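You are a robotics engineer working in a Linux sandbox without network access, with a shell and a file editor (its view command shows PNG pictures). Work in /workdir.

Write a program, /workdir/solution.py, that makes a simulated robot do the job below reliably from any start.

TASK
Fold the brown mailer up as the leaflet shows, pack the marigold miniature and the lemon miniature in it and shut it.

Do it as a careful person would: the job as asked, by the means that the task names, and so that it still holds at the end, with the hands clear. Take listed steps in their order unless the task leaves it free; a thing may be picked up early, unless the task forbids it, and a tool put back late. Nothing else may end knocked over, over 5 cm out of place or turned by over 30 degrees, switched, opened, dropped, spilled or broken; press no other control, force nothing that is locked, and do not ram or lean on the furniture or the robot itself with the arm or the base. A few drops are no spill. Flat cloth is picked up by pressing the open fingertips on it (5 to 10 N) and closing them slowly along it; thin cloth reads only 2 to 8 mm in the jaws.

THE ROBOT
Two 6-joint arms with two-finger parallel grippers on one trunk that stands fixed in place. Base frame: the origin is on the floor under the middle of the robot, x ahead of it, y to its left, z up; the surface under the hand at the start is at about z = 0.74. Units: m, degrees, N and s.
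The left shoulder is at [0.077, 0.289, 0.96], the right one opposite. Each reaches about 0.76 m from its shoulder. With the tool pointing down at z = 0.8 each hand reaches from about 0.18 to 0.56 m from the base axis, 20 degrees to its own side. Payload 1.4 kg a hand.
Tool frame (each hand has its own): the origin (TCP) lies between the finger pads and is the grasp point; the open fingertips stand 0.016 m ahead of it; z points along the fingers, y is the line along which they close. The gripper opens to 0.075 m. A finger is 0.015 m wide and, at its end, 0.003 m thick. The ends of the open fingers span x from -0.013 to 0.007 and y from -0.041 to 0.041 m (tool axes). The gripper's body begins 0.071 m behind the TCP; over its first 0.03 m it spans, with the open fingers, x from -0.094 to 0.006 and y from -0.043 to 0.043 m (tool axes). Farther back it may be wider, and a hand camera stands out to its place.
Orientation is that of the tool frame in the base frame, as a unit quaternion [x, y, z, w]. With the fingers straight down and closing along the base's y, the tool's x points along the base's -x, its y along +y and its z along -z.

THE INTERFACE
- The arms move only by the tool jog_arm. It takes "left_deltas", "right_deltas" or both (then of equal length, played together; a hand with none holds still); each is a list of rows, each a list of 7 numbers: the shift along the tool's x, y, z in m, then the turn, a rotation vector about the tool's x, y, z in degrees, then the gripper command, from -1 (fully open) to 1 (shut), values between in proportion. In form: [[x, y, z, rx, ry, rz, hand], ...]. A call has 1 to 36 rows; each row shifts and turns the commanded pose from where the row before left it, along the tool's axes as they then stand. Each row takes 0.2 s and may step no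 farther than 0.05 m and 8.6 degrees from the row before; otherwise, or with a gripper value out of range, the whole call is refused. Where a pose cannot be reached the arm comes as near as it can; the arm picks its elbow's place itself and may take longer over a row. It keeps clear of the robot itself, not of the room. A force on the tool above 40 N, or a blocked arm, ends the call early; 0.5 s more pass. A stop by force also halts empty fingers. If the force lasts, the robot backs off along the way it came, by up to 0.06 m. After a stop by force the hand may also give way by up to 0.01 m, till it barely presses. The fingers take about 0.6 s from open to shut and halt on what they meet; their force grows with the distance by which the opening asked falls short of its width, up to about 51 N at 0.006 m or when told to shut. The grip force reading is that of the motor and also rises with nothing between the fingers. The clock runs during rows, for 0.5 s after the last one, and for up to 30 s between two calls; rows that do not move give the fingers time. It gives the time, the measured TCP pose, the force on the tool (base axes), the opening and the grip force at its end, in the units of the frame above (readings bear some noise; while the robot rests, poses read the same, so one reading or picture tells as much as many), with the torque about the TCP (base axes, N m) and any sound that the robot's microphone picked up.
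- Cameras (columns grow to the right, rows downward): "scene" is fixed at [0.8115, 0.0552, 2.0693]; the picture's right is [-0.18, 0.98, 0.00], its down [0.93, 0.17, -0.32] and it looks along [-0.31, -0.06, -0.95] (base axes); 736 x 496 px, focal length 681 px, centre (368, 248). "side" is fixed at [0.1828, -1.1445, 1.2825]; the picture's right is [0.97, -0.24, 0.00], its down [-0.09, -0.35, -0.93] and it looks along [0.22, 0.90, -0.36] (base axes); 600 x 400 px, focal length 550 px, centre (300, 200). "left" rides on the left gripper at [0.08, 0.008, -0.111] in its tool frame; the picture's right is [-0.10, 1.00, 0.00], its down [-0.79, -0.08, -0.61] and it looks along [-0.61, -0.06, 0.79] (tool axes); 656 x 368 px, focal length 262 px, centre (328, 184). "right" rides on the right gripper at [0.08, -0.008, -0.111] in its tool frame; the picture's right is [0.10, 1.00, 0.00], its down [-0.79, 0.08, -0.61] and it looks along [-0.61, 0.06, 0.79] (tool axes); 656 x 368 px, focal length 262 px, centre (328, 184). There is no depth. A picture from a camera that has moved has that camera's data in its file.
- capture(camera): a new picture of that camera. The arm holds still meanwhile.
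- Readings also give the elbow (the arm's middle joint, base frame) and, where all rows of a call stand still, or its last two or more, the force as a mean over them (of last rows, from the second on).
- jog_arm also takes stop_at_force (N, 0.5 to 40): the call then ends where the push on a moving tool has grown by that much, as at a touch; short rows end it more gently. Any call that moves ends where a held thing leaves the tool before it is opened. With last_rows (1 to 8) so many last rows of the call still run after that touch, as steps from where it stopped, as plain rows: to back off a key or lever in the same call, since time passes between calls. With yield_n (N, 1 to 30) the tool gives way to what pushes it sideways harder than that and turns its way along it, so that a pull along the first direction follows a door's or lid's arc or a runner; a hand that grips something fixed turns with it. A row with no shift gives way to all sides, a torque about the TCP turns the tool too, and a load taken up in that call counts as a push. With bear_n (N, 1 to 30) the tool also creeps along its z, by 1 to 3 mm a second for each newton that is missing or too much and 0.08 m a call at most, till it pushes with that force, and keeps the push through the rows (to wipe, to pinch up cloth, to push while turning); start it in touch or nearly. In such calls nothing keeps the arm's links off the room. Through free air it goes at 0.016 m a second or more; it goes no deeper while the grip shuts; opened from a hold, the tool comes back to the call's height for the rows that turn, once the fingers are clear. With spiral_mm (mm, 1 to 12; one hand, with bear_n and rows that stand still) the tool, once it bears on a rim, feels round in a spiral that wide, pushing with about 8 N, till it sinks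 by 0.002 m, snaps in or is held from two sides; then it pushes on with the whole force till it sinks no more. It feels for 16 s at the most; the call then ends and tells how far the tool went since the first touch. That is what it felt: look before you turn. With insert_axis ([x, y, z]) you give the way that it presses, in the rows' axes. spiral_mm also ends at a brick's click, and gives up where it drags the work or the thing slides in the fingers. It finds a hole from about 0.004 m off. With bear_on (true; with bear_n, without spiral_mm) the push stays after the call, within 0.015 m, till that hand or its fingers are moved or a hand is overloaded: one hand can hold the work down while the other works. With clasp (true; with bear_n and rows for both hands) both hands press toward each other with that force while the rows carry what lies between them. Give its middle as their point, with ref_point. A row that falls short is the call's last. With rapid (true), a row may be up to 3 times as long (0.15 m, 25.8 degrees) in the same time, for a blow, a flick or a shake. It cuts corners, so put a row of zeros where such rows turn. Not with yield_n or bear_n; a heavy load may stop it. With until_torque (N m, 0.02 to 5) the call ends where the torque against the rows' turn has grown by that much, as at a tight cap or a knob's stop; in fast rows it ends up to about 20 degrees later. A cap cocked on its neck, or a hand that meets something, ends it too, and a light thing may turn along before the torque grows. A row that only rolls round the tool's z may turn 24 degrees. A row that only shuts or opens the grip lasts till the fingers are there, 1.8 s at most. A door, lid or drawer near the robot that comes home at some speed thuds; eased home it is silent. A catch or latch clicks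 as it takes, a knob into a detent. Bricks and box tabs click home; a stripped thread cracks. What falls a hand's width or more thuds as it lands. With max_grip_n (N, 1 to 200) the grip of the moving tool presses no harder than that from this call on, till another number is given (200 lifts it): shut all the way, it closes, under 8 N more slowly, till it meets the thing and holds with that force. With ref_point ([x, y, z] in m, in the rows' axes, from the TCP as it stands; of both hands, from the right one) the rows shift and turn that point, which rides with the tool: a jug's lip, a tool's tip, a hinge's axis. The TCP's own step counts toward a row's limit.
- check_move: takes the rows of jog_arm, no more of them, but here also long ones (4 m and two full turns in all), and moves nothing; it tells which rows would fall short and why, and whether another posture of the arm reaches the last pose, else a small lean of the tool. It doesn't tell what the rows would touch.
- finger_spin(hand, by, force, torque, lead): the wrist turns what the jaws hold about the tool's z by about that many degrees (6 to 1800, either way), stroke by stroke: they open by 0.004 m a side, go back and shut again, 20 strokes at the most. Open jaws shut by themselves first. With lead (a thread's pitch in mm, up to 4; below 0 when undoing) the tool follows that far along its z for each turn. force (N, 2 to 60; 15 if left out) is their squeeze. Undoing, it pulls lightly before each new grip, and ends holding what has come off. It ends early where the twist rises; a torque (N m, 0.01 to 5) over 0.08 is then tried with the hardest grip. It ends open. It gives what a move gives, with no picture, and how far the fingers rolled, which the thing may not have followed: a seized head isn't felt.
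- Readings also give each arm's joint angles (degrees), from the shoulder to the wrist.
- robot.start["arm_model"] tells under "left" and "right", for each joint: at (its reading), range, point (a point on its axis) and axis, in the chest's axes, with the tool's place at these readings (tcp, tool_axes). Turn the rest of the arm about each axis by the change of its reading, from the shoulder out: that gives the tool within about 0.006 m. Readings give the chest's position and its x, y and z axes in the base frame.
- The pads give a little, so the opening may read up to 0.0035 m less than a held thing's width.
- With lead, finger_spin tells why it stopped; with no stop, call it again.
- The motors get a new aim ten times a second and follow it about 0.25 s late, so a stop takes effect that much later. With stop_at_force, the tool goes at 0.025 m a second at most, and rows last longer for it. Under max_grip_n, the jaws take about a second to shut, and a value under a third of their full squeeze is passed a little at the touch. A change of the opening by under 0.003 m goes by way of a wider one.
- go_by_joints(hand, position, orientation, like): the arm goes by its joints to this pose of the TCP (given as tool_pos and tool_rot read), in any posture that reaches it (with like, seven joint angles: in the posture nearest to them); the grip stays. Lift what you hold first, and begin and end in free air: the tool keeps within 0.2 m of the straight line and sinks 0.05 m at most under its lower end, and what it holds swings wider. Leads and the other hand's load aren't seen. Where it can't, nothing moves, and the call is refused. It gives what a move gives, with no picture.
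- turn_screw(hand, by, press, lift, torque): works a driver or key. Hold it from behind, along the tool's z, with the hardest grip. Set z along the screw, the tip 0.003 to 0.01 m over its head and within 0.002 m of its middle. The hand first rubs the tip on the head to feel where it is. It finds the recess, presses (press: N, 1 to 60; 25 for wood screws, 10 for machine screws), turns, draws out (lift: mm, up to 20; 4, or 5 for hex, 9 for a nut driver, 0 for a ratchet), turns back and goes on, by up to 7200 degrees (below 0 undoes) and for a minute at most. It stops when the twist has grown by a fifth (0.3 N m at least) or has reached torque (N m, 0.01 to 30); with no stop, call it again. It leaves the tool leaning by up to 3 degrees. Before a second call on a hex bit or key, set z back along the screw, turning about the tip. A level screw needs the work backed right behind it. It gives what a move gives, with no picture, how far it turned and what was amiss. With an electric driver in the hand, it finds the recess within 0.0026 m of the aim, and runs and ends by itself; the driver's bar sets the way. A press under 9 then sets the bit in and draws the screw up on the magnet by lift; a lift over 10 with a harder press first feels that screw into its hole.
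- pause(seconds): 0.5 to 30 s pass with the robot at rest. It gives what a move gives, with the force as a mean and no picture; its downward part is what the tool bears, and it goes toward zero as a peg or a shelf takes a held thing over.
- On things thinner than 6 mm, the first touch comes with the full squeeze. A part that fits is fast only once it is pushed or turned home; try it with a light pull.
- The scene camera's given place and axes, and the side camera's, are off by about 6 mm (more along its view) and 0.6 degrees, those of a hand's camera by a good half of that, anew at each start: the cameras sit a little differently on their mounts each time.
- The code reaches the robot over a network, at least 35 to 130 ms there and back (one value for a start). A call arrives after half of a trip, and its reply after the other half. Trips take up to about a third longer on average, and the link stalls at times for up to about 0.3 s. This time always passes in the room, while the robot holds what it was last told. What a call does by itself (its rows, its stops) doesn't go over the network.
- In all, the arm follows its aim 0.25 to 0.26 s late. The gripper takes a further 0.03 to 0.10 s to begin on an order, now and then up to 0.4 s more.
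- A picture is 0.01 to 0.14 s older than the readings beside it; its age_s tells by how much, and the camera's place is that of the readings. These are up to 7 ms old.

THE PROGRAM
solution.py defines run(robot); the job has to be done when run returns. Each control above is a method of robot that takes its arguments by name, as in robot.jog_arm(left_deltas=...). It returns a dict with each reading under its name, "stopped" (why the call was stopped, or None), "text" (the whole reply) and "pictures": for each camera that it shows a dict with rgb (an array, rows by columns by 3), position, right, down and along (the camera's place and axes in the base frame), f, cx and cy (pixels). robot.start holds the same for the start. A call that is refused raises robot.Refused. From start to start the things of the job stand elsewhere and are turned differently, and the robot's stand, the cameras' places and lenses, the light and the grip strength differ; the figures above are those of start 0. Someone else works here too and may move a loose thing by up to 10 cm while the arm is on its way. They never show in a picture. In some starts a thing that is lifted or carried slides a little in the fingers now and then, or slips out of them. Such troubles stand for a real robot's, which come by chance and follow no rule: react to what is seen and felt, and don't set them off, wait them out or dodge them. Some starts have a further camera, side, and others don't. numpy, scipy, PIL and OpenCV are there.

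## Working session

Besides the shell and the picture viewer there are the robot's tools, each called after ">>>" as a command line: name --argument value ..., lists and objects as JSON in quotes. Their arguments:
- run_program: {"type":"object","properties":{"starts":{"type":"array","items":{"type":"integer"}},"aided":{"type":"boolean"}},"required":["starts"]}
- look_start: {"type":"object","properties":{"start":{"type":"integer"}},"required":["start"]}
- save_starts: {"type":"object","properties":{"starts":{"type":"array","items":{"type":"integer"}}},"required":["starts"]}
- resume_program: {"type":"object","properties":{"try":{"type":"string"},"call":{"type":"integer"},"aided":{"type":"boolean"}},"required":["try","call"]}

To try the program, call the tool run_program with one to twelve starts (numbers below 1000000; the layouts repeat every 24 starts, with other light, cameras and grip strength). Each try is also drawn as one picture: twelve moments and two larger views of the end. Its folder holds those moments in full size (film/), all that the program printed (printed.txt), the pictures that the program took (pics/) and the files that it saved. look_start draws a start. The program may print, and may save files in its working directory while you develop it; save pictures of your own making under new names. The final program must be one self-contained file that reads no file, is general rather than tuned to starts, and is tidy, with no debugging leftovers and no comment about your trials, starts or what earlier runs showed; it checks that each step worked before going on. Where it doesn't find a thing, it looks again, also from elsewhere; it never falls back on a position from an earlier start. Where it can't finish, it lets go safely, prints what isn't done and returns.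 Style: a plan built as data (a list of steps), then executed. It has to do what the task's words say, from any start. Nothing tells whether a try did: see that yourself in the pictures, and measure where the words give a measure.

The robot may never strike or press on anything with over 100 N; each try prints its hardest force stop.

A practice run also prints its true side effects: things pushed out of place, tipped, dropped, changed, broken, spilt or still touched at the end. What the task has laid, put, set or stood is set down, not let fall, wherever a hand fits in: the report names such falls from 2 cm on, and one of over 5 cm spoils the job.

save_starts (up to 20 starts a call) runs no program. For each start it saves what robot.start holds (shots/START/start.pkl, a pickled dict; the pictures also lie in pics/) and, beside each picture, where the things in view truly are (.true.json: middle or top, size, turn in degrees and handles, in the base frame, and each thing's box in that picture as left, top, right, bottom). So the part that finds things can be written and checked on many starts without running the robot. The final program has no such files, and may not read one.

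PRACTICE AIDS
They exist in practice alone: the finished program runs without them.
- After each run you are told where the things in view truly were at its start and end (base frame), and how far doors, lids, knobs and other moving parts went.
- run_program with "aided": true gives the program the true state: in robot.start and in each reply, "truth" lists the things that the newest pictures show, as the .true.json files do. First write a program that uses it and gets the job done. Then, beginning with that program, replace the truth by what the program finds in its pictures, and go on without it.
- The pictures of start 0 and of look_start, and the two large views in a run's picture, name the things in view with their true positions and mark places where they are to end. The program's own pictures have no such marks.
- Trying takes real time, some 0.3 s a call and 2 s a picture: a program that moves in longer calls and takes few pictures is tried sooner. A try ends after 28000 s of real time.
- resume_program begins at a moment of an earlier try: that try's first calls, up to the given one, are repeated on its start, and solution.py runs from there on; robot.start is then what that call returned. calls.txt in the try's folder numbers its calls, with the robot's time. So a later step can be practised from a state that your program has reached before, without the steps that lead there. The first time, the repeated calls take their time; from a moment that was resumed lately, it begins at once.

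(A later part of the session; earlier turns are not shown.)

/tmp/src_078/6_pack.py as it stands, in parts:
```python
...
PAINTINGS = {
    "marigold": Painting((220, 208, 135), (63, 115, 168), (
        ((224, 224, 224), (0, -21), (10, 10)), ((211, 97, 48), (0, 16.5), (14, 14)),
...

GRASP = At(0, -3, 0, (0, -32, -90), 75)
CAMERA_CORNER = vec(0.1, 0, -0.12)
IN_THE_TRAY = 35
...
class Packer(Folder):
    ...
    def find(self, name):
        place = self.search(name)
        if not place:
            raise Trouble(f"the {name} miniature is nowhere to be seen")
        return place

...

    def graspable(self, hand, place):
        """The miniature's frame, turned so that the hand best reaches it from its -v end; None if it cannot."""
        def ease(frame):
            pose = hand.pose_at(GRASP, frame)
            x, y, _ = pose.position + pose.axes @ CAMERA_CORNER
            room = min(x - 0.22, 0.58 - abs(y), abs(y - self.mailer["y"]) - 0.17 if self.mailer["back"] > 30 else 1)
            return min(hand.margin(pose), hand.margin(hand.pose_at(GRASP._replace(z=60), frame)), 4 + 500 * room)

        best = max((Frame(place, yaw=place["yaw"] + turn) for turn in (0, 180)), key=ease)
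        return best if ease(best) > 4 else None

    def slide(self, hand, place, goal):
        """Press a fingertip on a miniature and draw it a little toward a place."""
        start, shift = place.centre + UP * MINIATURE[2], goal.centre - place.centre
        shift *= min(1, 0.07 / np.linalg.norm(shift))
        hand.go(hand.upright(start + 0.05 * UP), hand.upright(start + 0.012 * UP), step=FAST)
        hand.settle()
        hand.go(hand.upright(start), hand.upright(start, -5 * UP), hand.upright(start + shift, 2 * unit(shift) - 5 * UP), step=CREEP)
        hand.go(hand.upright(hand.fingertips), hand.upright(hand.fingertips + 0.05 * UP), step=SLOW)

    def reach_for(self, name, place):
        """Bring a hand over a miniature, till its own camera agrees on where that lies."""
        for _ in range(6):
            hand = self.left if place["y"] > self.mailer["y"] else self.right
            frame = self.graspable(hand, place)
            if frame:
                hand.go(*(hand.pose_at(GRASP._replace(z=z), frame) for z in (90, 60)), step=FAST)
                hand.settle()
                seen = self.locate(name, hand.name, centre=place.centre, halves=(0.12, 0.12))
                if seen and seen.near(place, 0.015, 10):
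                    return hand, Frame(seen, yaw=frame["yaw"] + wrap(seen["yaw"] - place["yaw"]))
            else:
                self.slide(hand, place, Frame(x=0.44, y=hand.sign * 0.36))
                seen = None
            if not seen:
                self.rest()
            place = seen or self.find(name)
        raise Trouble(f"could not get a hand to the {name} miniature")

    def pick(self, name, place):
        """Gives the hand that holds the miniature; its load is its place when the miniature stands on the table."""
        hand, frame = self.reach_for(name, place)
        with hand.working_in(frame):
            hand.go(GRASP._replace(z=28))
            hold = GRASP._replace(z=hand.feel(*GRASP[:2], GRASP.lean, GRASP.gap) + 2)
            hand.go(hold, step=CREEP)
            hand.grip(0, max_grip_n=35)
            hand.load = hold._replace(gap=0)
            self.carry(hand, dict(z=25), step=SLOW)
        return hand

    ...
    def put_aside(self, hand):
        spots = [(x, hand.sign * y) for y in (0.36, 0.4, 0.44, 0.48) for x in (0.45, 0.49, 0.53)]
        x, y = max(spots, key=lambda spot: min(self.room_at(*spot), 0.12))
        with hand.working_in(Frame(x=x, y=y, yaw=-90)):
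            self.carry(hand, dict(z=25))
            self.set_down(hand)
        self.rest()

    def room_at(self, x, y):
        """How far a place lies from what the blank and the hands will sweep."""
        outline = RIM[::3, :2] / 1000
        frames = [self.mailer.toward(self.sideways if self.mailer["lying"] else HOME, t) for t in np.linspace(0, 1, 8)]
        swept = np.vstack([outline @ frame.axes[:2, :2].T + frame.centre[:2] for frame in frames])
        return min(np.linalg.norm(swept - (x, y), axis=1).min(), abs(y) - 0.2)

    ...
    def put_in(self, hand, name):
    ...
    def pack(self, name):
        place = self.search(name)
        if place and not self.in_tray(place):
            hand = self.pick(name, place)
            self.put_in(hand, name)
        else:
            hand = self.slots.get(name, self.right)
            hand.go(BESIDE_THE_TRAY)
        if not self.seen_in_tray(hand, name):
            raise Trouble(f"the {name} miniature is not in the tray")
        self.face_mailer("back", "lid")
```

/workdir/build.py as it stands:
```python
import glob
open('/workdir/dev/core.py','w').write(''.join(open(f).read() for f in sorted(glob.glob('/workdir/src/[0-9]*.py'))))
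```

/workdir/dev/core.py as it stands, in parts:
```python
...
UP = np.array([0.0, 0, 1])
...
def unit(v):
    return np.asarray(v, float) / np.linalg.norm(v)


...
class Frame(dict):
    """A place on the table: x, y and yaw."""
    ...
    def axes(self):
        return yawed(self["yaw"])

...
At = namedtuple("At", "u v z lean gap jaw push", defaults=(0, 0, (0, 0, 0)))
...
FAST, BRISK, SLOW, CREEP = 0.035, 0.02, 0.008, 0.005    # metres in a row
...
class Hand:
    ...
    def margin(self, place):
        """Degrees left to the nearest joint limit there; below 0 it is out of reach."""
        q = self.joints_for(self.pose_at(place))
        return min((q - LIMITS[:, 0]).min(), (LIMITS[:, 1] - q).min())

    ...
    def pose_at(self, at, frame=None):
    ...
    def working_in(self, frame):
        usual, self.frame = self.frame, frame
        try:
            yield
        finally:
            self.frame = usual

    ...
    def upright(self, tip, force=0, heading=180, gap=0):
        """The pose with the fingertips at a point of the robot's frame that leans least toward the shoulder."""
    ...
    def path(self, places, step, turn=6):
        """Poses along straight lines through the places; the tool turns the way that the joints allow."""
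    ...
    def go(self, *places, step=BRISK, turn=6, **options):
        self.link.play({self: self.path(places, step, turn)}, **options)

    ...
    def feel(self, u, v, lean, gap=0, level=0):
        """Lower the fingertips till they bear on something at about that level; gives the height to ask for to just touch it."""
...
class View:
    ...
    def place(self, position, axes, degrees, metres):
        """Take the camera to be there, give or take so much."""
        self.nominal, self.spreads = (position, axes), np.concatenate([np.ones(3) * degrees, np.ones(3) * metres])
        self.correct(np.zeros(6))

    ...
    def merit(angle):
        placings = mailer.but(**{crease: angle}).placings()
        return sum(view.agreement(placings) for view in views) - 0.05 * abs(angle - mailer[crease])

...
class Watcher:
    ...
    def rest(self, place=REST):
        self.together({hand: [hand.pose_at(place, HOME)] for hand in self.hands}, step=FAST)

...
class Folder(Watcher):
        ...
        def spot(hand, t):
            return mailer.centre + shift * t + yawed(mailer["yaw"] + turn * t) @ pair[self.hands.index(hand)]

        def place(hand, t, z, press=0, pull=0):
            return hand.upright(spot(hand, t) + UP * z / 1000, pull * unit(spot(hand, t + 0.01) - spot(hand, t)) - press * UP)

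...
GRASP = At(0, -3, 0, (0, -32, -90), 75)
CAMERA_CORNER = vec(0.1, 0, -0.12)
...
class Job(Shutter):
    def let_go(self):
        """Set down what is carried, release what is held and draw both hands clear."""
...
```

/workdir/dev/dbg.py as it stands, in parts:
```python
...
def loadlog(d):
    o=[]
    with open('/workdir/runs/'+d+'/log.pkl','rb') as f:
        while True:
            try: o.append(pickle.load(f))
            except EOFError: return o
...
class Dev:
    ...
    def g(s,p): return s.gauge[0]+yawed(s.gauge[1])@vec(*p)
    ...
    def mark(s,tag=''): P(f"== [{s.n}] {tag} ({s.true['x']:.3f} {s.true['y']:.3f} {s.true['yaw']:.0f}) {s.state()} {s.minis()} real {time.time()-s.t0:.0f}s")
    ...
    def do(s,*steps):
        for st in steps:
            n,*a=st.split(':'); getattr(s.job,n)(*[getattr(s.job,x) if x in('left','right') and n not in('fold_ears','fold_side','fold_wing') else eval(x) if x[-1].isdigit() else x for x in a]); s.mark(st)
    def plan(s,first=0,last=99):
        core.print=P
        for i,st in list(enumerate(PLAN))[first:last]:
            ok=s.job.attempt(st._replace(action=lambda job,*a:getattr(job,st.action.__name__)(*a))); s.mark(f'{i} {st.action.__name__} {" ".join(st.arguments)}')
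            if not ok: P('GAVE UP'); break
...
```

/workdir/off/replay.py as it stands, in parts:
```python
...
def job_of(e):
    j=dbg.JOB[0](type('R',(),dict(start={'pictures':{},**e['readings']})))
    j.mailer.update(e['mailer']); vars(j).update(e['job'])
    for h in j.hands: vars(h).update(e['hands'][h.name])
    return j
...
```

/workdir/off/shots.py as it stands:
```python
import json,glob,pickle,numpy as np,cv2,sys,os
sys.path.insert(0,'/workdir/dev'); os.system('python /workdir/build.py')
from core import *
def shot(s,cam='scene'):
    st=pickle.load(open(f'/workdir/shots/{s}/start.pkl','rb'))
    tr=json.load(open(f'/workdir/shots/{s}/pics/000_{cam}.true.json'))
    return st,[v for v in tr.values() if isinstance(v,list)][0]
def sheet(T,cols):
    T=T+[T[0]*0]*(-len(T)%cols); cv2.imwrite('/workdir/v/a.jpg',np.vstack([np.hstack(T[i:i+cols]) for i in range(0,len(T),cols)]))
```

```bash
cd /workdir; cat > off/cover.py <<'E'
import sys,glob,json; sys.path.insert(0,'/workdir/off')
from replay import *
c=[e for e in dbg.loadlog('073_start0') if e['control']=='cal'][0]
j=job_of(c); j.mailer.update(x=0.415,y=0,yaw=-90,back=86)
def ease(hand,frame,g):
    pose=hand.pose_at(g,frame); x,y,_=pose.position+pose.axes@CAMERA_CORNER
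    room=min(x-0.22,0.58-abs(y),abs(y)-0.17)
    return min(hand.margin(pose),hand.margin(hand.pose_at(g._replace(z=60),frame)),4+500*room)
LEANS=(-32,-16,0,16)
def best(x,y,yaw,leans=LEANS):
    hand=j.left if y>0 else j.right
    return [max(ease(hand,Frame(x=x,y=y,yaw=yaw+t),GRASP._replace(lean=(0,l,-90))) for t in (0,180)) for l in leans]
P=[]
for s in range(24):
    t=json.load(open(f'/workdir/shots/{s}/pics/000_scene.true.json')); t=t if isinstance(t,list) else t.get('things',t)
    o=[]
    for e in t:
        if 'miniature' in e['name']:
            P.append((*e['centre'][:2],e['yaw'])); o.append(f"{e['name'][:3]} {e['centre'][:2]} {e['yaw']:5.0f} {np.round(best(*P[-1]))}")
    print(s,' | '.join(o))
print('102',best(0.361,-0.411,-116))
r=np.random.default_rng(0); E=[]
for _ in range(600):
    x,y,yaw=P[r.integers(len(P))]; a=r.uniform(0,6.28); d=r.uniform(0.03,0.1)
    E.append(np.array(best(x+d*np.cos(a),y+d*np.sin(a),yaw+r.uniform(-25,25)))>4)
print(np.maximum.accumulate(np.array(E),1).mean(0))
for l in LEANS: print(l,[[round(min(h.margin(h.pose_at(GRASP._replace(lean=(0,l,-90),z=z),Frame(x=x,y=h.sign*y,yaw=-90))) for z in (0,25) for h in j.hands)) for x in (0.45,0.49,0.53)] for y in (0.36,0.48)])
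E
python off/cover.py; cat dev/dbg.py | head -120
```

```text
0 mar [0.483, 0.322]   -43 [22. 30. 42. 23.] | lem [0.482, -0.346]   129 [59. 51. 33. 13.]
1 mar [0.434, 0.288]   136 [ 5. 14. 26. 34.] | lem [0.513, -0.344]    -2 [17. 25. 32. 33.]
2 mar [0.52, 0.394]   122 [ 57.  59.  33. -23.] | lem [0.527, -0.284]  -139 [ 1.  9. 22.  1.]
3 mar [0.438, 0.36]  -165 [22. 32. 40. 47.] | lem [0.501, -0.237]   -95 [ 31.  32.  27. -23.]
4 mar [0.494, 0.405]    73 [54. 60. 38. 12.] | lem [0.462, -0.319]   -31 [53. 49. 38. 25.]
5 mar [0.582, 0.341]    -8 [10. 22. 20. 26.] | lem [0.504, -0.31]   -82 [ 55.  55.  27. -23.]
6 mar [0.371, 0.352]   119 [10. 20. 34. 36.] | lem [0.361, -0.411]  -116 [ 3. 13. 28. 25.]
7 mar [0.473, 0.331]   -75 [41. 60. 43. 17.] | lem [0.493, -0.232]   100 [ 49.  47.  29. -21.]
8 mar [0.314, 0.395]    54 [-14.  -4.   9.  26.] | lem [0.48, -0.251]  -134 [-11.  -3.   9.  15.]
9 mar [0.361, 0.378]  -159 [18. 31. 41. 48.] | lem [0.484, -0.134]   -76 [  5.   3.  -2. -28.]
10 mar [0.525, 0.399]   131 [ 61.  57.  31. -23.] | lem [0.53, -0.328]    91 [ 62.  51.  19. -36.]
11 mar [0.535, 0.353]   -55 [ 50.  56.  30. -24.] | lem [0.469, -0.236]    50 [-14.  -7.   4.  17.]
12 mar [0.505, 0.298]    61 [52. 61. 38. 12.] | lem [0.582, -0.346]   -21 [24. 15. 14. 19.]
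13 mar [0.413, 0.301]   -41 [ 9. 18. 31. 37.] | lem [0.463, -0.211]   159 [60. 50. 36. 21.]
14 mar [0.501, 0.44]    69 [45. 50. 35.  7.] | lem [0.416, -0.217]    54 [-19. -12.  -3.   9.]
15 mar [0.417, 0.376]  -105 [25. 37. 49. 30.] | lem [0.537, -0.193]   -67 [ 47.  42.   6. -44.]
16 mar [0.551, 0.456]    65 [ 32.  37.   9. -11.] | lem [0.546, -0.133]  -178 [ 31.  23.   7. -25.]
17 mar [0.479, 0.258]    84 [42. 55. 41. 15.] | lem [0.525, -0.389]  -166 [36. 38. 25. 16.]
18 mar [0.538, 0.343]    82 [ 59.  57.  27. -29.] | lem [0.5, -0.182]  -153 [ 8. 17. 24. 31.]
19 mar [0.521, 0.352]   -50 [44. 51. 35.  1.] | lem [0.446, -0.192]    53 [-18.  -9.  -1.   5.]
20 mar [0.409, 0.238]   137 [-17.  -6.   3.  15.] | lem [0.486, -0.418]   -75 [59. 52. 29. -4.]
21 mar [0.44, 0.344]    88 [33. 46. 47. 24.] | lem [0.545, -0.211]   178 [32. 29. 23. 10.]
22 mar [0.395, 0.348]    87 [12. 23. 40. 32.] | lem [0.508, -0.219]  -164 [15. 24. 31. 35.]
23 mar [0.452, 0.406]    17 [16. 26. 35. 43.] | lem [0.418, -0.204]    41 [-8.  3. 11. 19.]
102 [np.float64(2.6531769200955866), np.float64(13.106591892785634), np.float64(28.21210661559291), np.float64(24.681047365515298)]
[0.762 0.85  0.913 0.947]
-32 [[36, 46, 57], [49, 58, 65]]
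-16 [[55, 63, 53], [61, 55, 40]]
0 [[42, 35, 20], [36, 25, -7]]
16 [[16, -3, -36], [7, -30, -48]]
"development harness: logs every call, lets the truth stand in for look(), resumes from a logged state"
import sys,os,pickle,inspect,copy,time
import numpy as np, core
from core import *
np.set_printoptions(precision=1,suppress=True,linewidth=200)
def P(*a):
    with open('out.txt','a') as f: print(*a,file=f)
SHORT={'front':'F','back':'B','lid':'L','tuck':'T'}
for s in('left','right'):
    for a,b in(('front ear','fe'),('back ear','be'),('wing','w'),('outer','o'),('top','t'),('inner','i')): SHORT[f'{s} {a}']=s[0]+b
LONG={v:k for k,v in SHORT.items()}
def key(n): return n[13:].replace('wall top','top').replace(' wall','').replace(' flap','').replace('lid wing','wing')
MID={k:(np.min(p.outline,0)+np.max(p.outline,0))/2 for k,p in PANELS.items()}
def chain(k): return [] if k=='base' else [k]+chain(PANELS[k].parent)
def loadlog(d):
    o=[]
    with open('/workdir/runs/'+d+'/log.pkl','rb') as f:
        while True:
            try: o.append(pickle.load(f))
            except EOFError: return o
def variant(): return int(os.getcwd().split('start')[-1])//24
SHARE=[0]; _search=core.search_mailer
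def _logged(*a):
    r=_search(*a); SHARE[0]=r[0]; return r
core.search_mailer=_logged
class Halt(Exception): pass
SKIP=('link','mailer','frame','left','right','hands','robot')
class Dev:
    def __init__(s,robot,resume=None,truth=True,cams=None):
        s.job=j=JOB[0](robot) if not resume else JOB[0](type('R',(),dict(start={'pictures':{},**robot.start})))
        j.link.robot=s.robot=robot; s.fake=type(robot).__name__=='Fake'; s.n=0; s.true=Mailer(); s.gauge=(np.zeros(3),0.); s.things={}; s.shown={}; s.cams=cams; s.t0=time.time()
        if resume:
            e=[e for e in loadlog(resume[0]) if e['n']==resume[1]][-1]; s.n=e['n']; s.gauge=e['gauge']; s.true.update(e['true']); s.things=e['things']
            j.mailer.update(e['mailer']); j.link.readings={**e['readings'],**robot.start}; vars(j).update(e['job'])
            for h in j.hands: vars(h).update(e['hands'][h.name])
        s.absorb(robot.start); real=j.link.call; look=j.look
        def call(control,**kw):
            try: r=real(control,**kw)
            except Trouble as t: P('   REFUSED',str(t)[:300]); raise
            s.n+=1; s.absorb(r); s.log(control,kw,r); s.dump(control,kw); return r
        j.link.call=call
        def cheat(*a,**kw):
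            if truth=='only':
                (s.job.views() if cams else s.job.view('scene')) if not s.fake else None; r=1
            else: r=look(*a,**kw); s.compare()
            if truth: j.mailer.update(s.true)
            s.dump('look',{'creases':a}); return r
        j.look=cheat
        cal=j.calibrate_all
        def calibrate_all():
            cal(); s.gauge=(np.zeros(3),0.); s.absorb(j.link.readings,s.first); t=s.true; d=wrap(j.mailer['yaw']-t['yaw']); s.gauge=(j.mailer.centre-yawed(d)@t.centre,d); s.absorb(j.link.readings,s.first)
            P('gauge',1000*(j.mailer.centre-vec(*s.first[0]['centre'])),round(d,1),*[f'\n {h.name} {h.offsets} {h.shift*1000} {h.mount[:3]*1000} {h.mount[3:]}' for h in j.hands]); s.dump('cal',{})
        j.calibrate_all=calibrate_all; s.first=[t for t in robot.start.get('truth',[]) if t['name']=='brown mailer']
    def dump(s,control,kw):
        j=s.job
        e=dict(n=s.n,control=control,camera=kw.get('camera'),creases=kw.get('creases'),gauge=s.gauge,true=dict(s.true),things=s.things,mailer=dict(j.mailer),readings={k:v for k,v in j.link.readings.items() if k not in('pictures','text','arm_model')},
               job={k:v for k,v in vars(j).items() if k not in SKIP+('slots',) and not callable(v)},hands={h.name:{k:v for k,v in vars(h).items() if k not in SKIP} for h in j.hands},where=s.where())
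        with open('log.pkl','ab') as f: pickle.dump(e,f)
    def g(s,p): return s.gauge[0]+yawed(s.gauge[1])@vec(*p)
    def absorb(s,r,truth=None):
        T=truth or r.get('truth') or []; m=s.true; parts={key(t['name']):t for t in T if 'now' in t}
        m.update({k:t['now'] for k,t in parts.items()})
        for t in T:
            if 'miniature' in t['name']: s.things={**s.things,t['name'].split()[0]:(*s.g(t['centre']),t['yaw']+s.gauge[1],t['tilt'])}
            if t['name']=='brown mailer':
                m['yaw']=wrap(t['yaw']+s.gauge[1]); c=s.g(t['centre']); s.tilt=t['tilt']; m['lying']=float(m['back']<3)
                if t['tilt']>3:
                    # lying on the back wall: the yaw comes from the hinges
                    ax=[p['axis'] for k,p in parts.items() if k in('back','lid','tuck') and 'axis' in p]+[-vec(*p['axis']) for k,p in parts.items() if k=='front' and 'axis' in p]
                    if ax: m['yaw']=wrap(np.degrees(np.arctan2(ax[0][1],ax[0][0]))+s.gauge[1])
                    if abs(t['tilt']-m['back'])<12: m['lying']=1.; c=c-m.axes@vec(0,0.0535*(1-cos_sin(t['tilt'])[0]),0)
                m['x'],m['y']=c[:2]; s.z=c[2]
        miss=sorted({p for k in parts for p in chain(k) if p not in parts})
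        if miss and getattr(s,'tilt',9)<3 and all('centre' in t for t in parts.values()):
            x0=vec(*[m[k] for k in miss])
            def res(x):
                pl=dict(zip(PANELS,Mailer({**m,**dict(zip(miss,x))}).placings())); return np.r_[np.concatenate([1000*(pl[k]@vec(*MID[k],1)-s.g(t['centre'])) for k,t in parts.items()]),0.05*(x-x0)]
            m.update(zip(miss,least_squares(res,x0,max_nfev=6).x))
    def where(s):
        f=sys._getframe(); o=[]
        while f:
            if f.f_code.co_filename.endswith('core.py') and f.f_code.co_name not in('call','play','go','together','sweep','<genexpr>','<listcomp>','view','wait'): o.append(f'{f.f_code.co_name}')
            f=f.f_back
        return '<'.join(o[:2])
    def rel(s):
        m,t=s.job.mailer,s.true; d=1000*m.axes.T@(t.centre-m.centre); return d[0],d[1],wrap(t['yaw']-m['yaw'])
    def compare(s):
        m,t=s.job.mailer,s.true; P('   look %.2f err %.1f %.1f %.1f'%(SHARE[0],*s.rel()),' '.join(f'{SHORT.get(k,k)}={t[k]:.0f}{m[k]-t[k]:+.0f}' for k in SHORT if abs(m[k]-t[k])>3))
    def state(s): return ' '.join(f'{SHORT[k]}={s.true[k]:.0f}' for k in SHORT if abs(s.true[k])>1.5)
    def log(s,control,kw,r):
        j=s.job
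        if r.get('stopped'): P('   STOP:',r['stopped'][:140])
        extra=[l for l in r['text'].split('\n') if l and not l.startswith(('stopped in','time','left_','right_','chest','truth','taken','stops so far')) and 'joints allow' not in l]
        if extra: P('   >>',str(extra)[:260])
        if control=='capture': return
        ch={k:s.true[k] for k in SHORT if abs(s.true[k]-s.shown.get(k,0))>2.5}; s.shown.update(ch)
        o=f"[{s.n} {r['time']:.0f}s] {s.where()}{' wait' if control=='pause' else ''}: "+' '.join(f'{SHORT[k]}={v:.0f}' for k,v in ch.items()); d=s.rel()
        if max(map(abs,d))>1.5 or getattr(s,'tilt',0): o+=' box(%.0f %.0f %.0f t%.0f)'%(*d,getattr(s,'tilt',0))
        for h in j.hands:
            if h.name+'_deltas' in kw: o+=' %s(%.0f %.0f %.1f) F(%.0f %.0f %.0f)'%(h.name[0],*h.tip,*h.frame.axes.T@h.force*[-h.sign,1,1])+(' o%.1f'%h.opening if h.opening>0.5 else '')
        if s.fake: o+='  '+s.robot.report(); s.robot.shot(f'{s.n} {s.where()[:20]}')
        P(o)
    def mark(s,tag=''): P(f"== [{s.n}] {tag} ({s.true['x']:.3f} {s.true['y']:.3f} {s.true['yaw']:.0f}) {s.state()} {s.minis()} real {time.time()-s.t0:.0f}s")
    def minis(s):
        t=s.true; return ' '.join('%s(%.0f %.0f %.0f y%.0f t%.0f)'%(k[0],*1000*t.axes.T@(vec(*v[:3])-t.centre),wrap(v[3]-t['yaw']),v[4]) for k,v in s.things.items())
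    def do(s,*steps):
        for st in steps:
            n,*a=st.split(':'); getattr(s.job,n)(*[getattr(s.job,x) if x in('left','right') and n not in('fold_ears','fold_side','fold_wing') else eval(x) if x[-1].isdigit() else x for x in a]); s.mark(st)
    def plan(s,first=0,last=99):
        core.print=P
        for i,st in list(enumerate(PLAN))[first:last]:
            ok=s.job.attempt(st._replace(action=lambda job,*a:getattr(job,st.action.__name__)(*a))); s.mark(f'{i} {st.action.__name__} {" ".join(st.arguments)}')
            if not ok: P('GAVE UP'); break
    def need(s,**k):
        if any(s.true[LONG[n]]<v for n,v in k.items()): P('NOT MET',k); raise Halt
JOB=[getattr(core,'Job',None) or core.Shutter]
def guard(f):
    def run(robot):
        try: f(robot)
        except Halt: P('HALT')
```

```bash
cd /workdir; python - <<'E'
p='src/6_pack.py'; s=open(p).read()
def rep(a,b):
    global s
    assert s.count(a)==1,a
    s=s.replace(a,b)
rep('''GRASP = At(0, -3, 0, (0, -32, -90), 75)
''','''GRASP = At(0, -3, 0, (0, -32, -90), 75)    # the one that fits into the tray
GRASPS = (GRASP, GRASP._replace(lean=(0, -16, -90)), GRASP._replace(lean=(0, 0, -90)))
''')
rep('''    def graspable(self, hand, place):
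        """The miniature's frame, turned so that the hand best reaches it from its -v end; None if it cannot."""
        def ease(frame):
            pose = hand.pose_at(GRASP, frame)
            x, y, _ = pose.position + pose.axes @ CAMERA_CORNER
            room = min(x - 0.22, 0.58 - abs(y), abs(y - self.mailer["y"]) - 0.17 if self.mailer["back"] > 30 else 1)
            return min(hand.margin(pose), hand.margin(hand.pose_at(GRASP._replace(z=60), frame)), 4 + 500 * room)

        best = max((Frame(place, yaw=place["yaw"] + turn) for turn in (0, 180)), key=ease)
        return best if ease(best) > 4 else None
''','''    def choose_grasp(self, hand, place, grasps):
        """The first grasp that there is reach and room for, and the miniature's frame with -v at the end to come from."""
        def ease(grasp, frame):
            pose = hand.pose_at(grasp, frame)
            x, y, _ = pose.position + pose.axes @ CAMERA_CORNER
            room = min(x - 0.22, 0.58 - abs(y), abs(y - self.mailer["y"]) - 0.17 if self.mailer["back"] > 30 else 1)
            return min(hand.margin(pose), hand.margin(hand.pose_at(grasp._replace(z=60), frame)), 4 + 500 * room)

        for grasp in grasps:
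            frame = max((Frame(place, yaw=place["yaw"] + turn) for turn in (0, 180)), key=lambda frame: ease(grasp, frame))
            if ease(grasp, frame) > 4:
                return grasp, frame
        return None, None
''')
rep('''hand.upright(start, -5 * UP), hand.upright(start + shift, 2 * unit(shift) - 5 * UP), step=CREEP)''','''hand.upright(start, -10 * UP), hand.upright(start + shift, 4 * unit(shift) - 10 * UP), step=CREEP)''')
rep('''    def reach_for(self, name, place):''','''    def reach_for(self, name, place, grasps):''')
rep('''            frame = self.graspable(hand, place)
            if frame:
                hand.go(*(hand.pose_at(GRASP._replace(z=z), frame) for z in (90, 60)), step=FAST)''','''            grasp, frame = self.choose_grasp(hand, place, grasps)
            if grasp:
                hand.go(*(hand.pose_at(grasp._replace(z=z), frame) for z in (90, 60)), step=FAST)''')
rep('''                    return hand, Frame(seen,''','''                    return hand, grasp, Frame(seen,''')
rep('''    def pick(self, name, place):''','''    def pick(self, name, place, grasps=GRASPS):''')
rep('''        hand, frame = self.reach_for(name, place)
        with hand.working_in(frame):
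            hand.go(GRASP._replace(z=28))
            hold = GRASP._replace(z=hand.feel(*GRASP[:2], GRASP.lean, GRASP.gap) + 2)''','''        hand, grasp, frame = self.reach_for(name, place, grasps)
        with hand.working_in(frame):
            hand.go(grasp._replace(z=28))
            hold = grasp._replace(z=hand.feel(grasp.u, grasp.v, grasp.lean, grasp.gap) + 2)''')
rep('''        spots = [(x, hand.sign * y) for y in (0.36, 0.4, 0.44, 0.48) for x in (0.45, 0.49, 0.53)]
        x, y = max(spots, key=lambda spot: min(self.room_at(*spot), 0.12))
        with hand.working_in(Frame(x=x, y=y, yaw=-90)):
''','''        def merit(spot):
            return hand.margin(hand.pose_at(hand.load._replace(z=80), spot)) > 10, min(self.room_at(spot["x"], spot["y"]), 0.12)

        spots = [Frame(x=x, y=hand.sign * y, yaw=-90) for y in (0.36, 0.4, 0.44, 0.48) for x in (0.45, 0.49, 0.53)]
        with hand.working_in(max(spots, key=merit)):
''')
rep('''            hand = self.pick(name, place)
            self.put_in(hand, name)''','''            hand = self.pick(name, place)
            if hand.load.lean != GRASP.lean:
                self.put_aside(hand)
                hand = self.pick(name, self.find(name), [GRASP])
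            self.put_in(hand, name)''')
open(p,'w').write(s)
E
python build.py; cat > solution.py <<'E'
import sys; sys.path.insert(0,'/workdir/dev')
from dbg import *
@guard
def run(robot):
    d=Dev(robot,truth=False); d.plan(0,1); j=d.job
    for name,g in (('lemon',GRASPS[1:]),('marigold',GRASPS[2:])):
        try:
            p=j.find(name); P('found',name,p); h=j.pick(name,p,g); P('load',h.load); d.mark('picked')
            j.put_aside(h); P('now',j.find(name)); d.mark('aside')
        except Trouble as t: P('TROUBLE',t); j.let_go()
    for name,h in (('lemon',j.right),('marigold',j.left)):
        p=j.find(name); j.slide(h,p,Frame(x=0.38,y=h.sign*0.42)); j.rest(); P('slid',p,j.find(name))
    d.do('let_go')
E
cat >> off/cover.py <<'E'
for g in GRASPS: print(g.lean,[[round(min(h.margin(h.pose_at(g._replace(z=80),Frame(x=x,y=h.sign*y,yaw=-90))) for h in j.hands)) for x in (0.45,0.49,0.53)] for y in (0.36,0.4,0.44,0.48)])
E
python off/cover.py | tail -3
```

```text
(0, -32, -90) [[41, 51, 61], [44, 54, 64], [48, 57, 67], [54, 63, 61]]
(0, -16, -90) [[57, 52, 47], [55, 51, 45], [53, 49, 41], [51, 46, 35]]
(0, 0, -90) [[33, 26, 13], [31, 24, 8], [30, 22, -3], [27, 18, -23]]
```

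>>> run_program --starts '[102,8,11,20]'

```text
start 102: the program ran to its end; ended at 77 s after 44 calls; force stops 0; side effects: none; picture: runs/079_start102/film.png
truly, at the start (base frame, m): brown mailer middle [0.421, 0.023, 0.741], turned -48.0 degrees; marigold miniature middle [0.371, 0.352, 0.748], turned 119.0 degrees; brown mailer inside top [0.424, 0.026, 0.742], turned -48.0 degrees; lemon miniature middle [0.361, -0.411, 0.748], turned -116.0 degrees; brown mailer right front ear middle [0.436, -0.113, 0.741], turned to -0.0 degrees (shut 90.0, open 0.0); brown mailer front wall middle [0.361, -0.03, 0.741], turned to 0.0 degrees (shut 90.0, open 0.0); brown mailer left inner wall middle [0.304, 0.155, 0.741], turned to 0.0 degrees (shut 90.0, open 0.0); brown mailer left wall top middle [0.323, 0.133, 0.741], turned to 0.0 degrees (shut 90.0, open 0.0); brown mailer left outer wall middle [0.342, 0.111, 0.741], turned to -0.0 degrees (shut 90.0, open 0.0); brown mailer left front ear middle [0.287, 0.054, 0.741], turned to -0.0 degrees (shut 90.0, open 0.0); brown mailer left back ear middle [0.406, 0.159, 0.741], turned to 0.0 degrees (shut 90.0, open 0.0); brown mailer right outer wall middle [0.499, -0.065, 0.741], turned to -0.0 degrees (shut 90.0, open 0.0); brown mailer right wall top middle [0.518, -0.087, 0.741], turned to 0.0 degrees (shut 90.0, open 0.0); brown mailer right inner wall middle [0.537, -0.109, 0.741], turned to 0.0 degrees (shut 90.0, open 0.0); brown mailer left lid wing middle [0.474, 0.207, 0.741], turned to 0.0 degrees (shut 90.0, open 0.0); brown mailer back wall middle [0.481, 0.076, 0.741], turned to -0.0 degrees (shut 90.0, open 0.0)
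truly, at the end (base frame, m): brown mailer middle [0.421, 0.023, 0.741], turned -48.0 degrees; marigold miniature middle [0.371, 0.352, 0.748], turned 119.0 degrees; brown mailer inside top [0.424, 0.026, 0.742], turned -48.0 degrees; lemon miniature middle [0.361, -0.411, 0.748], turned -116.0 degrees; brown mailer left inner wall middle [0.304, 0.155, 0.741], turned to 0.0 degrees (shut 90.0, open 0.0); brown mailer left lid wing middle [0.474, 0.207, 0.741], turned to 0.0 degrees (shut 90.0, open 0.0); brown mailer left back ear middle [0.406, 0.159, 0.741], turned to 0.0 degrees (shut 90.0, open 0.0); brown mailer left wall top middle [0.323, 0.133, 0.741], turned to 0.0 degrees (shut 90.0, open 0.0); brown mailer left outer wall middle [0.342, 0.111, 0.741], turned to -0.0 degrees (shut 90.0, open 0.0); brown mailer right front ear middle [0.436, -0.113, 0.741], turned to -0.0 degrees (shut 90.0, open 0.0); brown mailer left front ear middle [0.287, 0.054, 0.741], turned to -0.0 degrees (shut 90.0, open 0.0); brown mailer front wall middle [0.361, -0.03, 0.741], turned to 0.0 degrees (shut 90.0, open 0.0); brown mailer right inner wall middle [0.537, -0.109, 0.741], turned to 0.0 degrees (shut 90.0, open 0.0); brown mailer lid middle [0.54, 0.129, 0.741], turned to -0.0 degrees (shut 90.0, open 0.0); brown mailer right wall top middle [0.518, -0.087, 0.741], turned to 0.0 degrees (shut 90.0, open 0.0); brown mailer tuck flap middle [0.597, 0.179, 0.741], turned to -0.0 degrees (shut 90.0, open 0.0)
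truly, parts that move: brown mailer right front ear turns from 90 (shut) to 0 (open) degrees: -0 at the start, -0 to -0 on the way, -0 at the end; brown mailer front wall turns from 90 (shut) to 0 (open) degrees: 0 at the start, 0 to 0 on the way, 0 at the end; brown mailer left inner wall turns from 90 (shut) to 0 (open) degrees: 0 at the start, 0 to 0 on the way, 0 at the end; brown mailer left wall top turns from 90 (shut) to 0 (open) degrees: 0 at the start, 0 to 0 on the way, 0 at the end; brown mailer left outer wall turns from 90 (shut) to 0 (open) degrees: -0 at the start, -0 to -0 on the way, -0 at the end; brown mailer left front ear turns from 90 (shut) to 0 (open) degrees: -0 at the start, -0 to -0 on the way, -0 at the end; brown mailer left back ear turns from 90 (shut) to 0 (open) degrees: 0 at the start, 0 to 0 on the way, 0 at the end; brown mailer right outer wall turns from 90 (shut) to 0 (open) degrees: -0 at the start, -0 to -0 on the way, -0 at the end

start 8: the program ran to its end; ended at 77 s after 44 calls; force stops 0; side effects: none; picture: runs/079_start8/film.png
truly, at the start (base frame, m): brown mailer middle [0.361, 0.083, 0.741], turned -81.0 degrees; marigold miniature middle [0.314, 0.395, 0.748], turned 54.0 degrees; brown mailer inside top [0.365, 0.084, 0.742], turned -81.0 degrees; lemon miniature middle [0.48, -0.251, 0.748], turned -134.0 degrees; brown mailer left wall top middle [0.338, 0.228, 0.741], turned to 0.0 degrees (shut 90.0, open 0.0); brown mailer left inner wall middle [0.333, 0.257, 0.741], turned to 0.0 degrees (shut 90.0, open 0.0); brown mailer left outer wall middle [0.342, 0.2, 0.741], turned to -0.0 degrees (shut 90.0, open 0.0); brown mailer left front ear middle [0.266, 0.181, 0.741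], turned to -0.0 degrees (shut 90.0, open 0.0); brown mailer left back ear middle [0.421, 0.206, 0.741], turned to 0.0 degrees (shut 90.0, open 0.0); brown mailer front wall middle [0.282, 0.07, 0.741], turned to 0.0 degrees (shut 90.0, open 0.0); brown mailer back wall middle [0.441, 0.096, 0.741], turned to -0.0 degrees (shut 90.0, open 0.0); brown mailer left lid wing middle [0.504, 0.21, 0.741], turned to 0.0 degrees (shut 90.0, open 0.0); brown mailer lid middle [0.519, 0.109, 0.741], turned to -0.0 degrees (shut 90.0, open 0.0); brown mailer right front ear middle [0.302, -0.04, 0.741], turned to -0.0 degrees (shut 90.0, open 0.0); brown mailer right outer wall middle [0.38, -0.033, 0.741], turned to -0.0 degrees (shut 90.0, open 0.0); brown mailer right back ear middle [0.457, -0.014, 0.741], turned to 0.0 degrees (shut 90.0, open 0.0)
truly, at the end (base frame, m): brown mailer middle [0.361, 0.083, 0.741], turned -81.0 degrees; marigold miniature middle [0.314, 0.395, 0.748], turned 54.0 degrees; brown mailer inside top [0.365, 0.084, 0.742], turned -81.0 degrees; lemon miniature middle [0.48, -0.251, 0.748], turned -134.0 degrees; brown mailer left inner wall middle [0.333, 0.257, 0.741], turned to 0.0 degrees (shut 90.0, open 0.0); brown mailer left wall top middle [0.338, 0.228, 0.741], turned to 0.0 degrees (shut 90.0, open 0.0); brown mailer left outer wall middle [0.342, 0.2, 0.741], turned to -0.0 degrees (shut 90.0, open 0.0); brown mailer left front ear middle [0.266, 0.181, 0.741], turned to -0.0 degrees (shut 90.0, open 0.0); brown mailer left back ear middle [0.421, 0.206, 0.741], turned to 0.0 degrees (shut 90.0, open 0.0); brown mailer left lid wing middle [0.504, 0.21, 0.741], turned to 0.0 degrees (shut 90.0, open 0.0); brown mailer front wall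 middle [0.282, 0.07, 0.741], turned to 0.0 degrees (shut 90.0, open 0.0); brown mailer right inner wall middle [0.39, -0.091, 0.741], turned to 0.0 degrees (shut 90.0, open 0.0); brown mailer back wall middle [0.441, 0.096, 0.741], turned to -0.0 degrees (shut 90.0, open 0.0); brown mailer right wall top middle [0.385, -0.062, 0.741], turned to 0.0 degrees (shut 90.0, open 0.0); brown mailer lid middle [0.519, 0.109, 0.741], turned to -0.0 degrees (shut 90.0, open 0.0); brown mailer right front ear middle [0.302, -0.04, 0.741], turned to -0.0 degrees (shut 90.0, open 0.0)
truly, parts that move: brown mailer left wall top turns from 90 (shut) to 0 (open) degrees: 0 at the start, 0 to 0 on the way, 0 at the end; brown mailer left inner wall turns from 90 (shut) to 0 (open) degrees: 0 at the start, 0 to 0 on the way, 0 at the end; brown mailer left outer wall turns from 90 (shut) to 0 (open) degrees: -0 at the start, -0 to -0 on the way, -0 at the end; brown mailer left front ear turns from 90 (shut) to 0 (open) degrees: -0 at the start, -0 to -0 on the way, -0 at the end; brown mailer left back ear turns from 90 (shut) to 0 (open) degrees: 0 at the start, 0 to 0 on the way, 0 at the end; brown mailer front wall turns from 90 (shut) to 0 (open) degrees: 0 at the start, 0 to 0 on the way, 0 at the end; brown mailer back wall turns from 90 (shut) to 0 (open) degrees: -0 at the start, -0 to -0 on the way, -0 at the end; brown mailer left lid wing turns from 90 (shut) to 0 (open) degrees: 0 at the start, 0 to 0 on the way, 0 at the end

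start 11: the program ran to its end; ended at 78 s after 44 calls; force stops 0; side effects: none; picture: runs/079_start11/film.png
truly, at the start (base frame, m): brown mailer middle [0.461, 0.082, 0.741], turned -88.0 degrees; marigold miniature middle [0.535, 0.353, 0.748], turned -55.0 degrees; brown mailer inside top [0.465, 0.082, 0.742], turned -88.0 degrees; lemon miniature middle [0.469, -0.236, 0.748], turned 50.0 degrees; brown mailer right front ear middle [0.387, -0.032, 0.741], turned to -0.0 degrees (shut 90.0, open 0.0); brown mailer right wall top middle [0.467, -0.065, 0.741], turned to 0.0 degrees (shut 90.0, open 0.0); brown mailer right inner wall middle [0.468, -0.094, 0.741], turned to 0.0 degrees (shut 90.0, open 0.0); brown mailer right outer wall middle [0.466, -0.036, 0.741], turned to -0.0 degrees (shut 90.0, open 0.0); brown mailer front wall middle [0.381, 0.079, 0.741], turned to 0.0 degrees (shut 90.0, open 0.0); brown mailer right back ear middle [0.544, -0.026, 0.741], turned to 0.0 degrees (shut 90.0, open 0.0); brown mailer back wall middle [0.542, 0.085, 0.741], turned to -0.0 degrees (shut 90.0, open 0.0); brown mailer left front ear middle [0.378, 0.191, 0.741], turned to -0.0 degrees (shut 90.0, open 0.0); brown mailer left outer wall middle [0.457, 0.2, 0.741], turned to -0.0 degrees (shut 90.0, open 0.0); brown mailer right lid wing middle [0.626, -0.014, 0.741], turned to 0.0 degrees (shut 90.0, open 0.0); brown mailer left wall top middle [0.456, 0.229, 0.741], turned to 0.0 degrees (shut 90.0, open 0.0); brown mailer lid middle [0.621, 0.088, 0.741], turned to -0.0 degrees (shut 90.0, open 0.0)
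truly, at the end (base frame, m): brown mailer middle [0.461, 0.082, 0.741], turned -88.0 degrees; marigold miniature middle [0.535, 0.353, 0.748], turned -55.0 degrees; brown mailer inside top [0.465, 0.082, 0.742], turned -88.0 degrees; lemon miniature middle [0.469, -0.236, 0.748], turned 50.0 degrees; brown mailer left inner wall middle [0.455, 0.258, 0.741], turned to 0.0 degrees (shut 90.0, open 0.0); brown mailer left front ear middle [0.378, 0.191, 0.741], turned to -0.0 degrees (shut 90.0, open 0.0); brown mailer left wall top middle [0.456, 0.229, 0.741], turned to 0.0 degrees (shut 90.0, open 0.0); brown mailer left outer wall middle [0.457, 0.2, 0.741], turned to -0.0 degrees (shut 90.0, open 0.0); brown mailer left back ear middle [0.536, 0.197, 0.741], turned to 0.0 degrees (shut 90.0, open 0.0); brown mailer front wall middle [0.381, 0.079, 0.741], turned to 0.0 degrees (shut 90.0, open 0.0); brown mailer right inner wall middle [0.468, -0.094, 0.741], turned to 0.0 degrees (shut 90.0, open 0.0); brown mailer right wall top middle [0.467, -0.065, 0.741], turned to 0.0 degrees (shut 90.0, open 0.0); brown mailer right front ear middle [0.387, -0.032, 0.741], turned to -0.0 degrees (shut 90.0, open 0.0)
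truly, parts that move: brown mailer right front ear turns from 90 (shut) to 0 (open) degrees: -0 at the start, -0 to -0 on the way, -0 at the end; brown mailer right wall top turns from 90 (shut) to 0 (open) degrees: 0 at the start, 0 to 0 on the way, 0 at the end; brown mailer right inner wall turns from 90 (shut) to 0 (open) degrees: 0 at the start, 0 to 0 on the way, 0 at the end; brown mailer right outer wall turns from 90 (shut) to 0 (open) degrees: -0 at the start, -0 to -0 on the way, -0 at the end; brown mailer front wall turns from 90 (shut) to 0 (open) degrees: 0 at the start, 0 to 0 on the way, 0 at the end; brown mailer right back ear turns from 90 (shut) to 0 (open) degrees: 0 at the start, 0 to 0 on the way, 0 at the end; brown mailer back wall turns from 90 (shut) to 0 (open) degrees: -0 at the start, -0 to -0 on the way, -0 at the end; brown mailer left front ear turns from 90 (shut) to 0 (open) degrees: -0 at the start, -0 to -0 on the way, -0 at the end

start 20: the program ran to its end; ended at 77 s after 44 calls; force stops 0; side effects: none; picture: runs/079_start20/film.png
truly, at the start (base frame, m): brown mailer middle [0.452, -0.129, 0.741], turned -117.0 degrees; marigold miniature middle [0.409, 0.238, 0.748], turned 137.0 degrees; brown mailer inside top [0.455, -0.13, 0.742], turned -117.0 degrees; lemon miniature middle [0.486, -0.418, 0.748], turned -75.0 degrees; brown mailer right inner wall middle [0.371, -0.285, 0.741], turned to 0.0 degrees (shut 90.0, open 0.0); brown mailer right wall top middle [0.384, -0.26, 0.741], turned to 0.0 degrees (shut 90.0, open 0.0); brown mailer right outer wall middle [0.398, -0.234, 0.741], turned to -0.0 degrees (shut 90.0, open 0.0); brown mailer right back ear middle [0.471, -0.264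, 0.741], turned to 0.0 degrees (shut 90.0, open 0.0); brown mailer right front ear middle [0.33, -0.192, 0.741], turned to -0.0 degrees (shut 90.0, open 0.0); brown mailer left front ear middle [0.433, 0.007, 0.741], turned to -0.0 degrees (shut 90.0, open 0.0); brown mailer front wall middle [0.38, -0.092, 0.741], turned to 0.0 degrees (shut 90.0, open 0.0); brown mailer right lid wing middle [0.548, -0.294, 0.741], turned to 0.0 degrees (shut 90.0, open 0.0); brown mailer back wall middle [0.523, -0.166, 0.741], turned to -0.0 degrees (shut 90.0, open 0.0); brown mailer left outer wall middle [0.506, -0.024, 0.741], turned to -0.0 degrees (shut 90.0, open 0.0); brown mailer left wall top middle [0.519, 0.002, 0.741], turned to 0.0 degrees (shut 90.0, open 0.0); brown mailer lid middle [0.594, -0.202, 0.741], turned to -0.0 degrees (shut 90.0, open 0.0)
truly, at the end (base frame, m): brown mailer middle [0.452, -0.129, 0.741], turned -117.0 degrees; marigold miniature middle [0.409, 0.238, 0.748], turned 137.0 degrees; brown mailer inside top [0.455, -0.13, 0.742], turned -117.0 degrees; lemon miniature middle [0.486, -0.418, 0.748], turned -75.0 degrees; brown mailer right inner wall middle [0.371, -0.285, 0.741], turned to 0.0 degrees (shut 90.0, open 0.0); brown mailer right wall top middle [0.384, -0.26, 0.741], turned to 0.0 degrees (shut 90.0, open 0.0); brown mailer right outer wall middle [0.398, -0.234, 0.741], turned to -0.0 degrees (shut 90.0, open 0.0); brown mailer right front ear middle [0.33, -0.192, 0.741], turned to -0.0 degrees (shut 90.0, open 0.0); brown mailer right back ear middle [0.471, -0.264, 0.741], turned to 0.0 degrees (shut 90.0, open 0.0); brown mailer right lid wing middle [0.548, -0.294, 0.741], turned to 0.0 degrees (shut 90.0, open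 0.0); brown mailer front wall middle [0.38, -0.092, 0.741], turned to 0.0 degrees (shut 90.0, open 0.0); brown mailer back wall middle [0.523, -0.166, 0.741], turned to -0.0 degrees (shut 90.0, open 0.0); brown mailer lid middle [0.594, -0.202, 0.741], turned to -0.0 degrees (shut 90.0, open 0.0)
truly, parts that move: brown mailer right inner wall turns from 90 (shut) to 0 (open) degrees: 0 at the start, 0 to 0 on the way, 0 at the end; brown mailer right wall top turns from 90 (shut) to 0 (open) degrees: 0 at the start, 0 to 0 on the way, 0 at the end; brown mailer right outer wall turns from 90 (shut) to 0 (open) degrees: -0 at the start, -0 to -0 on the way, -0 at the end; brown mailer right back ear turns from 90 (shut) to 0 (open) degrees: 0 at the start, 0 to 0 on the way, 0 at the end; brown mailer right front ear turns from 90 (shut) to 0 (open) degrees: -0 at the start, -0 to -0 on the way, -0 at the end; brown mailer left front ear turns from 90 (shut) to 0 (open) degrees: -0 at the start, -0 to -0 on the way, -0 at the end; brown mailer front wall turns from 90 (shut) to 0 (open) degrees: 0 at the start, 0 to 0 on the way, 0 at the end; brown mailer right lid wing turns from 90 (shut) to 0 (open) degrees: 0 at the start, 0 to 0 on the way, 0 at the end
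```

```bash
cd /workdir; tail -12 runs/079_start102/out.txt | cut -c1-250; tail -8 dev/dbg.py
```

```text
    ok=s.job.attempt(st._replace(action=lambda job,*a:getattr(job,st.action.__name__)(*a))); s.mark(f'{i} {st.action.__name__} {" ".join(st.arguments)}')
  File "/workdir/dev/core.py", line 1725, in attempt
    step.action(self, *step.arguments)
    ~~~~~~~~~~~^^^^^^^^^^^^^^^^^^^^^^^
  File "/workdir/dev/dbg.py", line 112, in <lambda>
    ok=s.job.attempt(st._replace(action=lambda job,*a:getattr(job,st.action.__name__)(*a))); s.mark(f'{i} {st.action.__name__} {" ".join(st.arguments)}')
                                                      ~~~~~~~~~~~~~~~~~~~~~~~~~~~~~~~^^^^
  File "/workdir/dev/dbg.py", line 52, in calibrate_all
    P('gauge',1000*(j.mailer.centre-vec(*s.first[0]['centre'])),round(d,1),*[f'\n {h.name} {h.offsets} {h.shift*1000} {h.mount[:3]*1000} {h.mount[3:]}' for h in j.hands]); s.dump('cal',{})
                                         ~~~~~~~^^^
IndexError: list index out of range

JOB=[getattr(core,'Job',None) or core.Shutter]
def guard(f):
    def run(robot):
        try: f(robot)
        except Halt: P('HALT')
        except Trouble as e: P('TROUBLE',str(e)[:200])
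        except Exception: import traceback; P('CRASH',traceback.format_exc())
    return run
```

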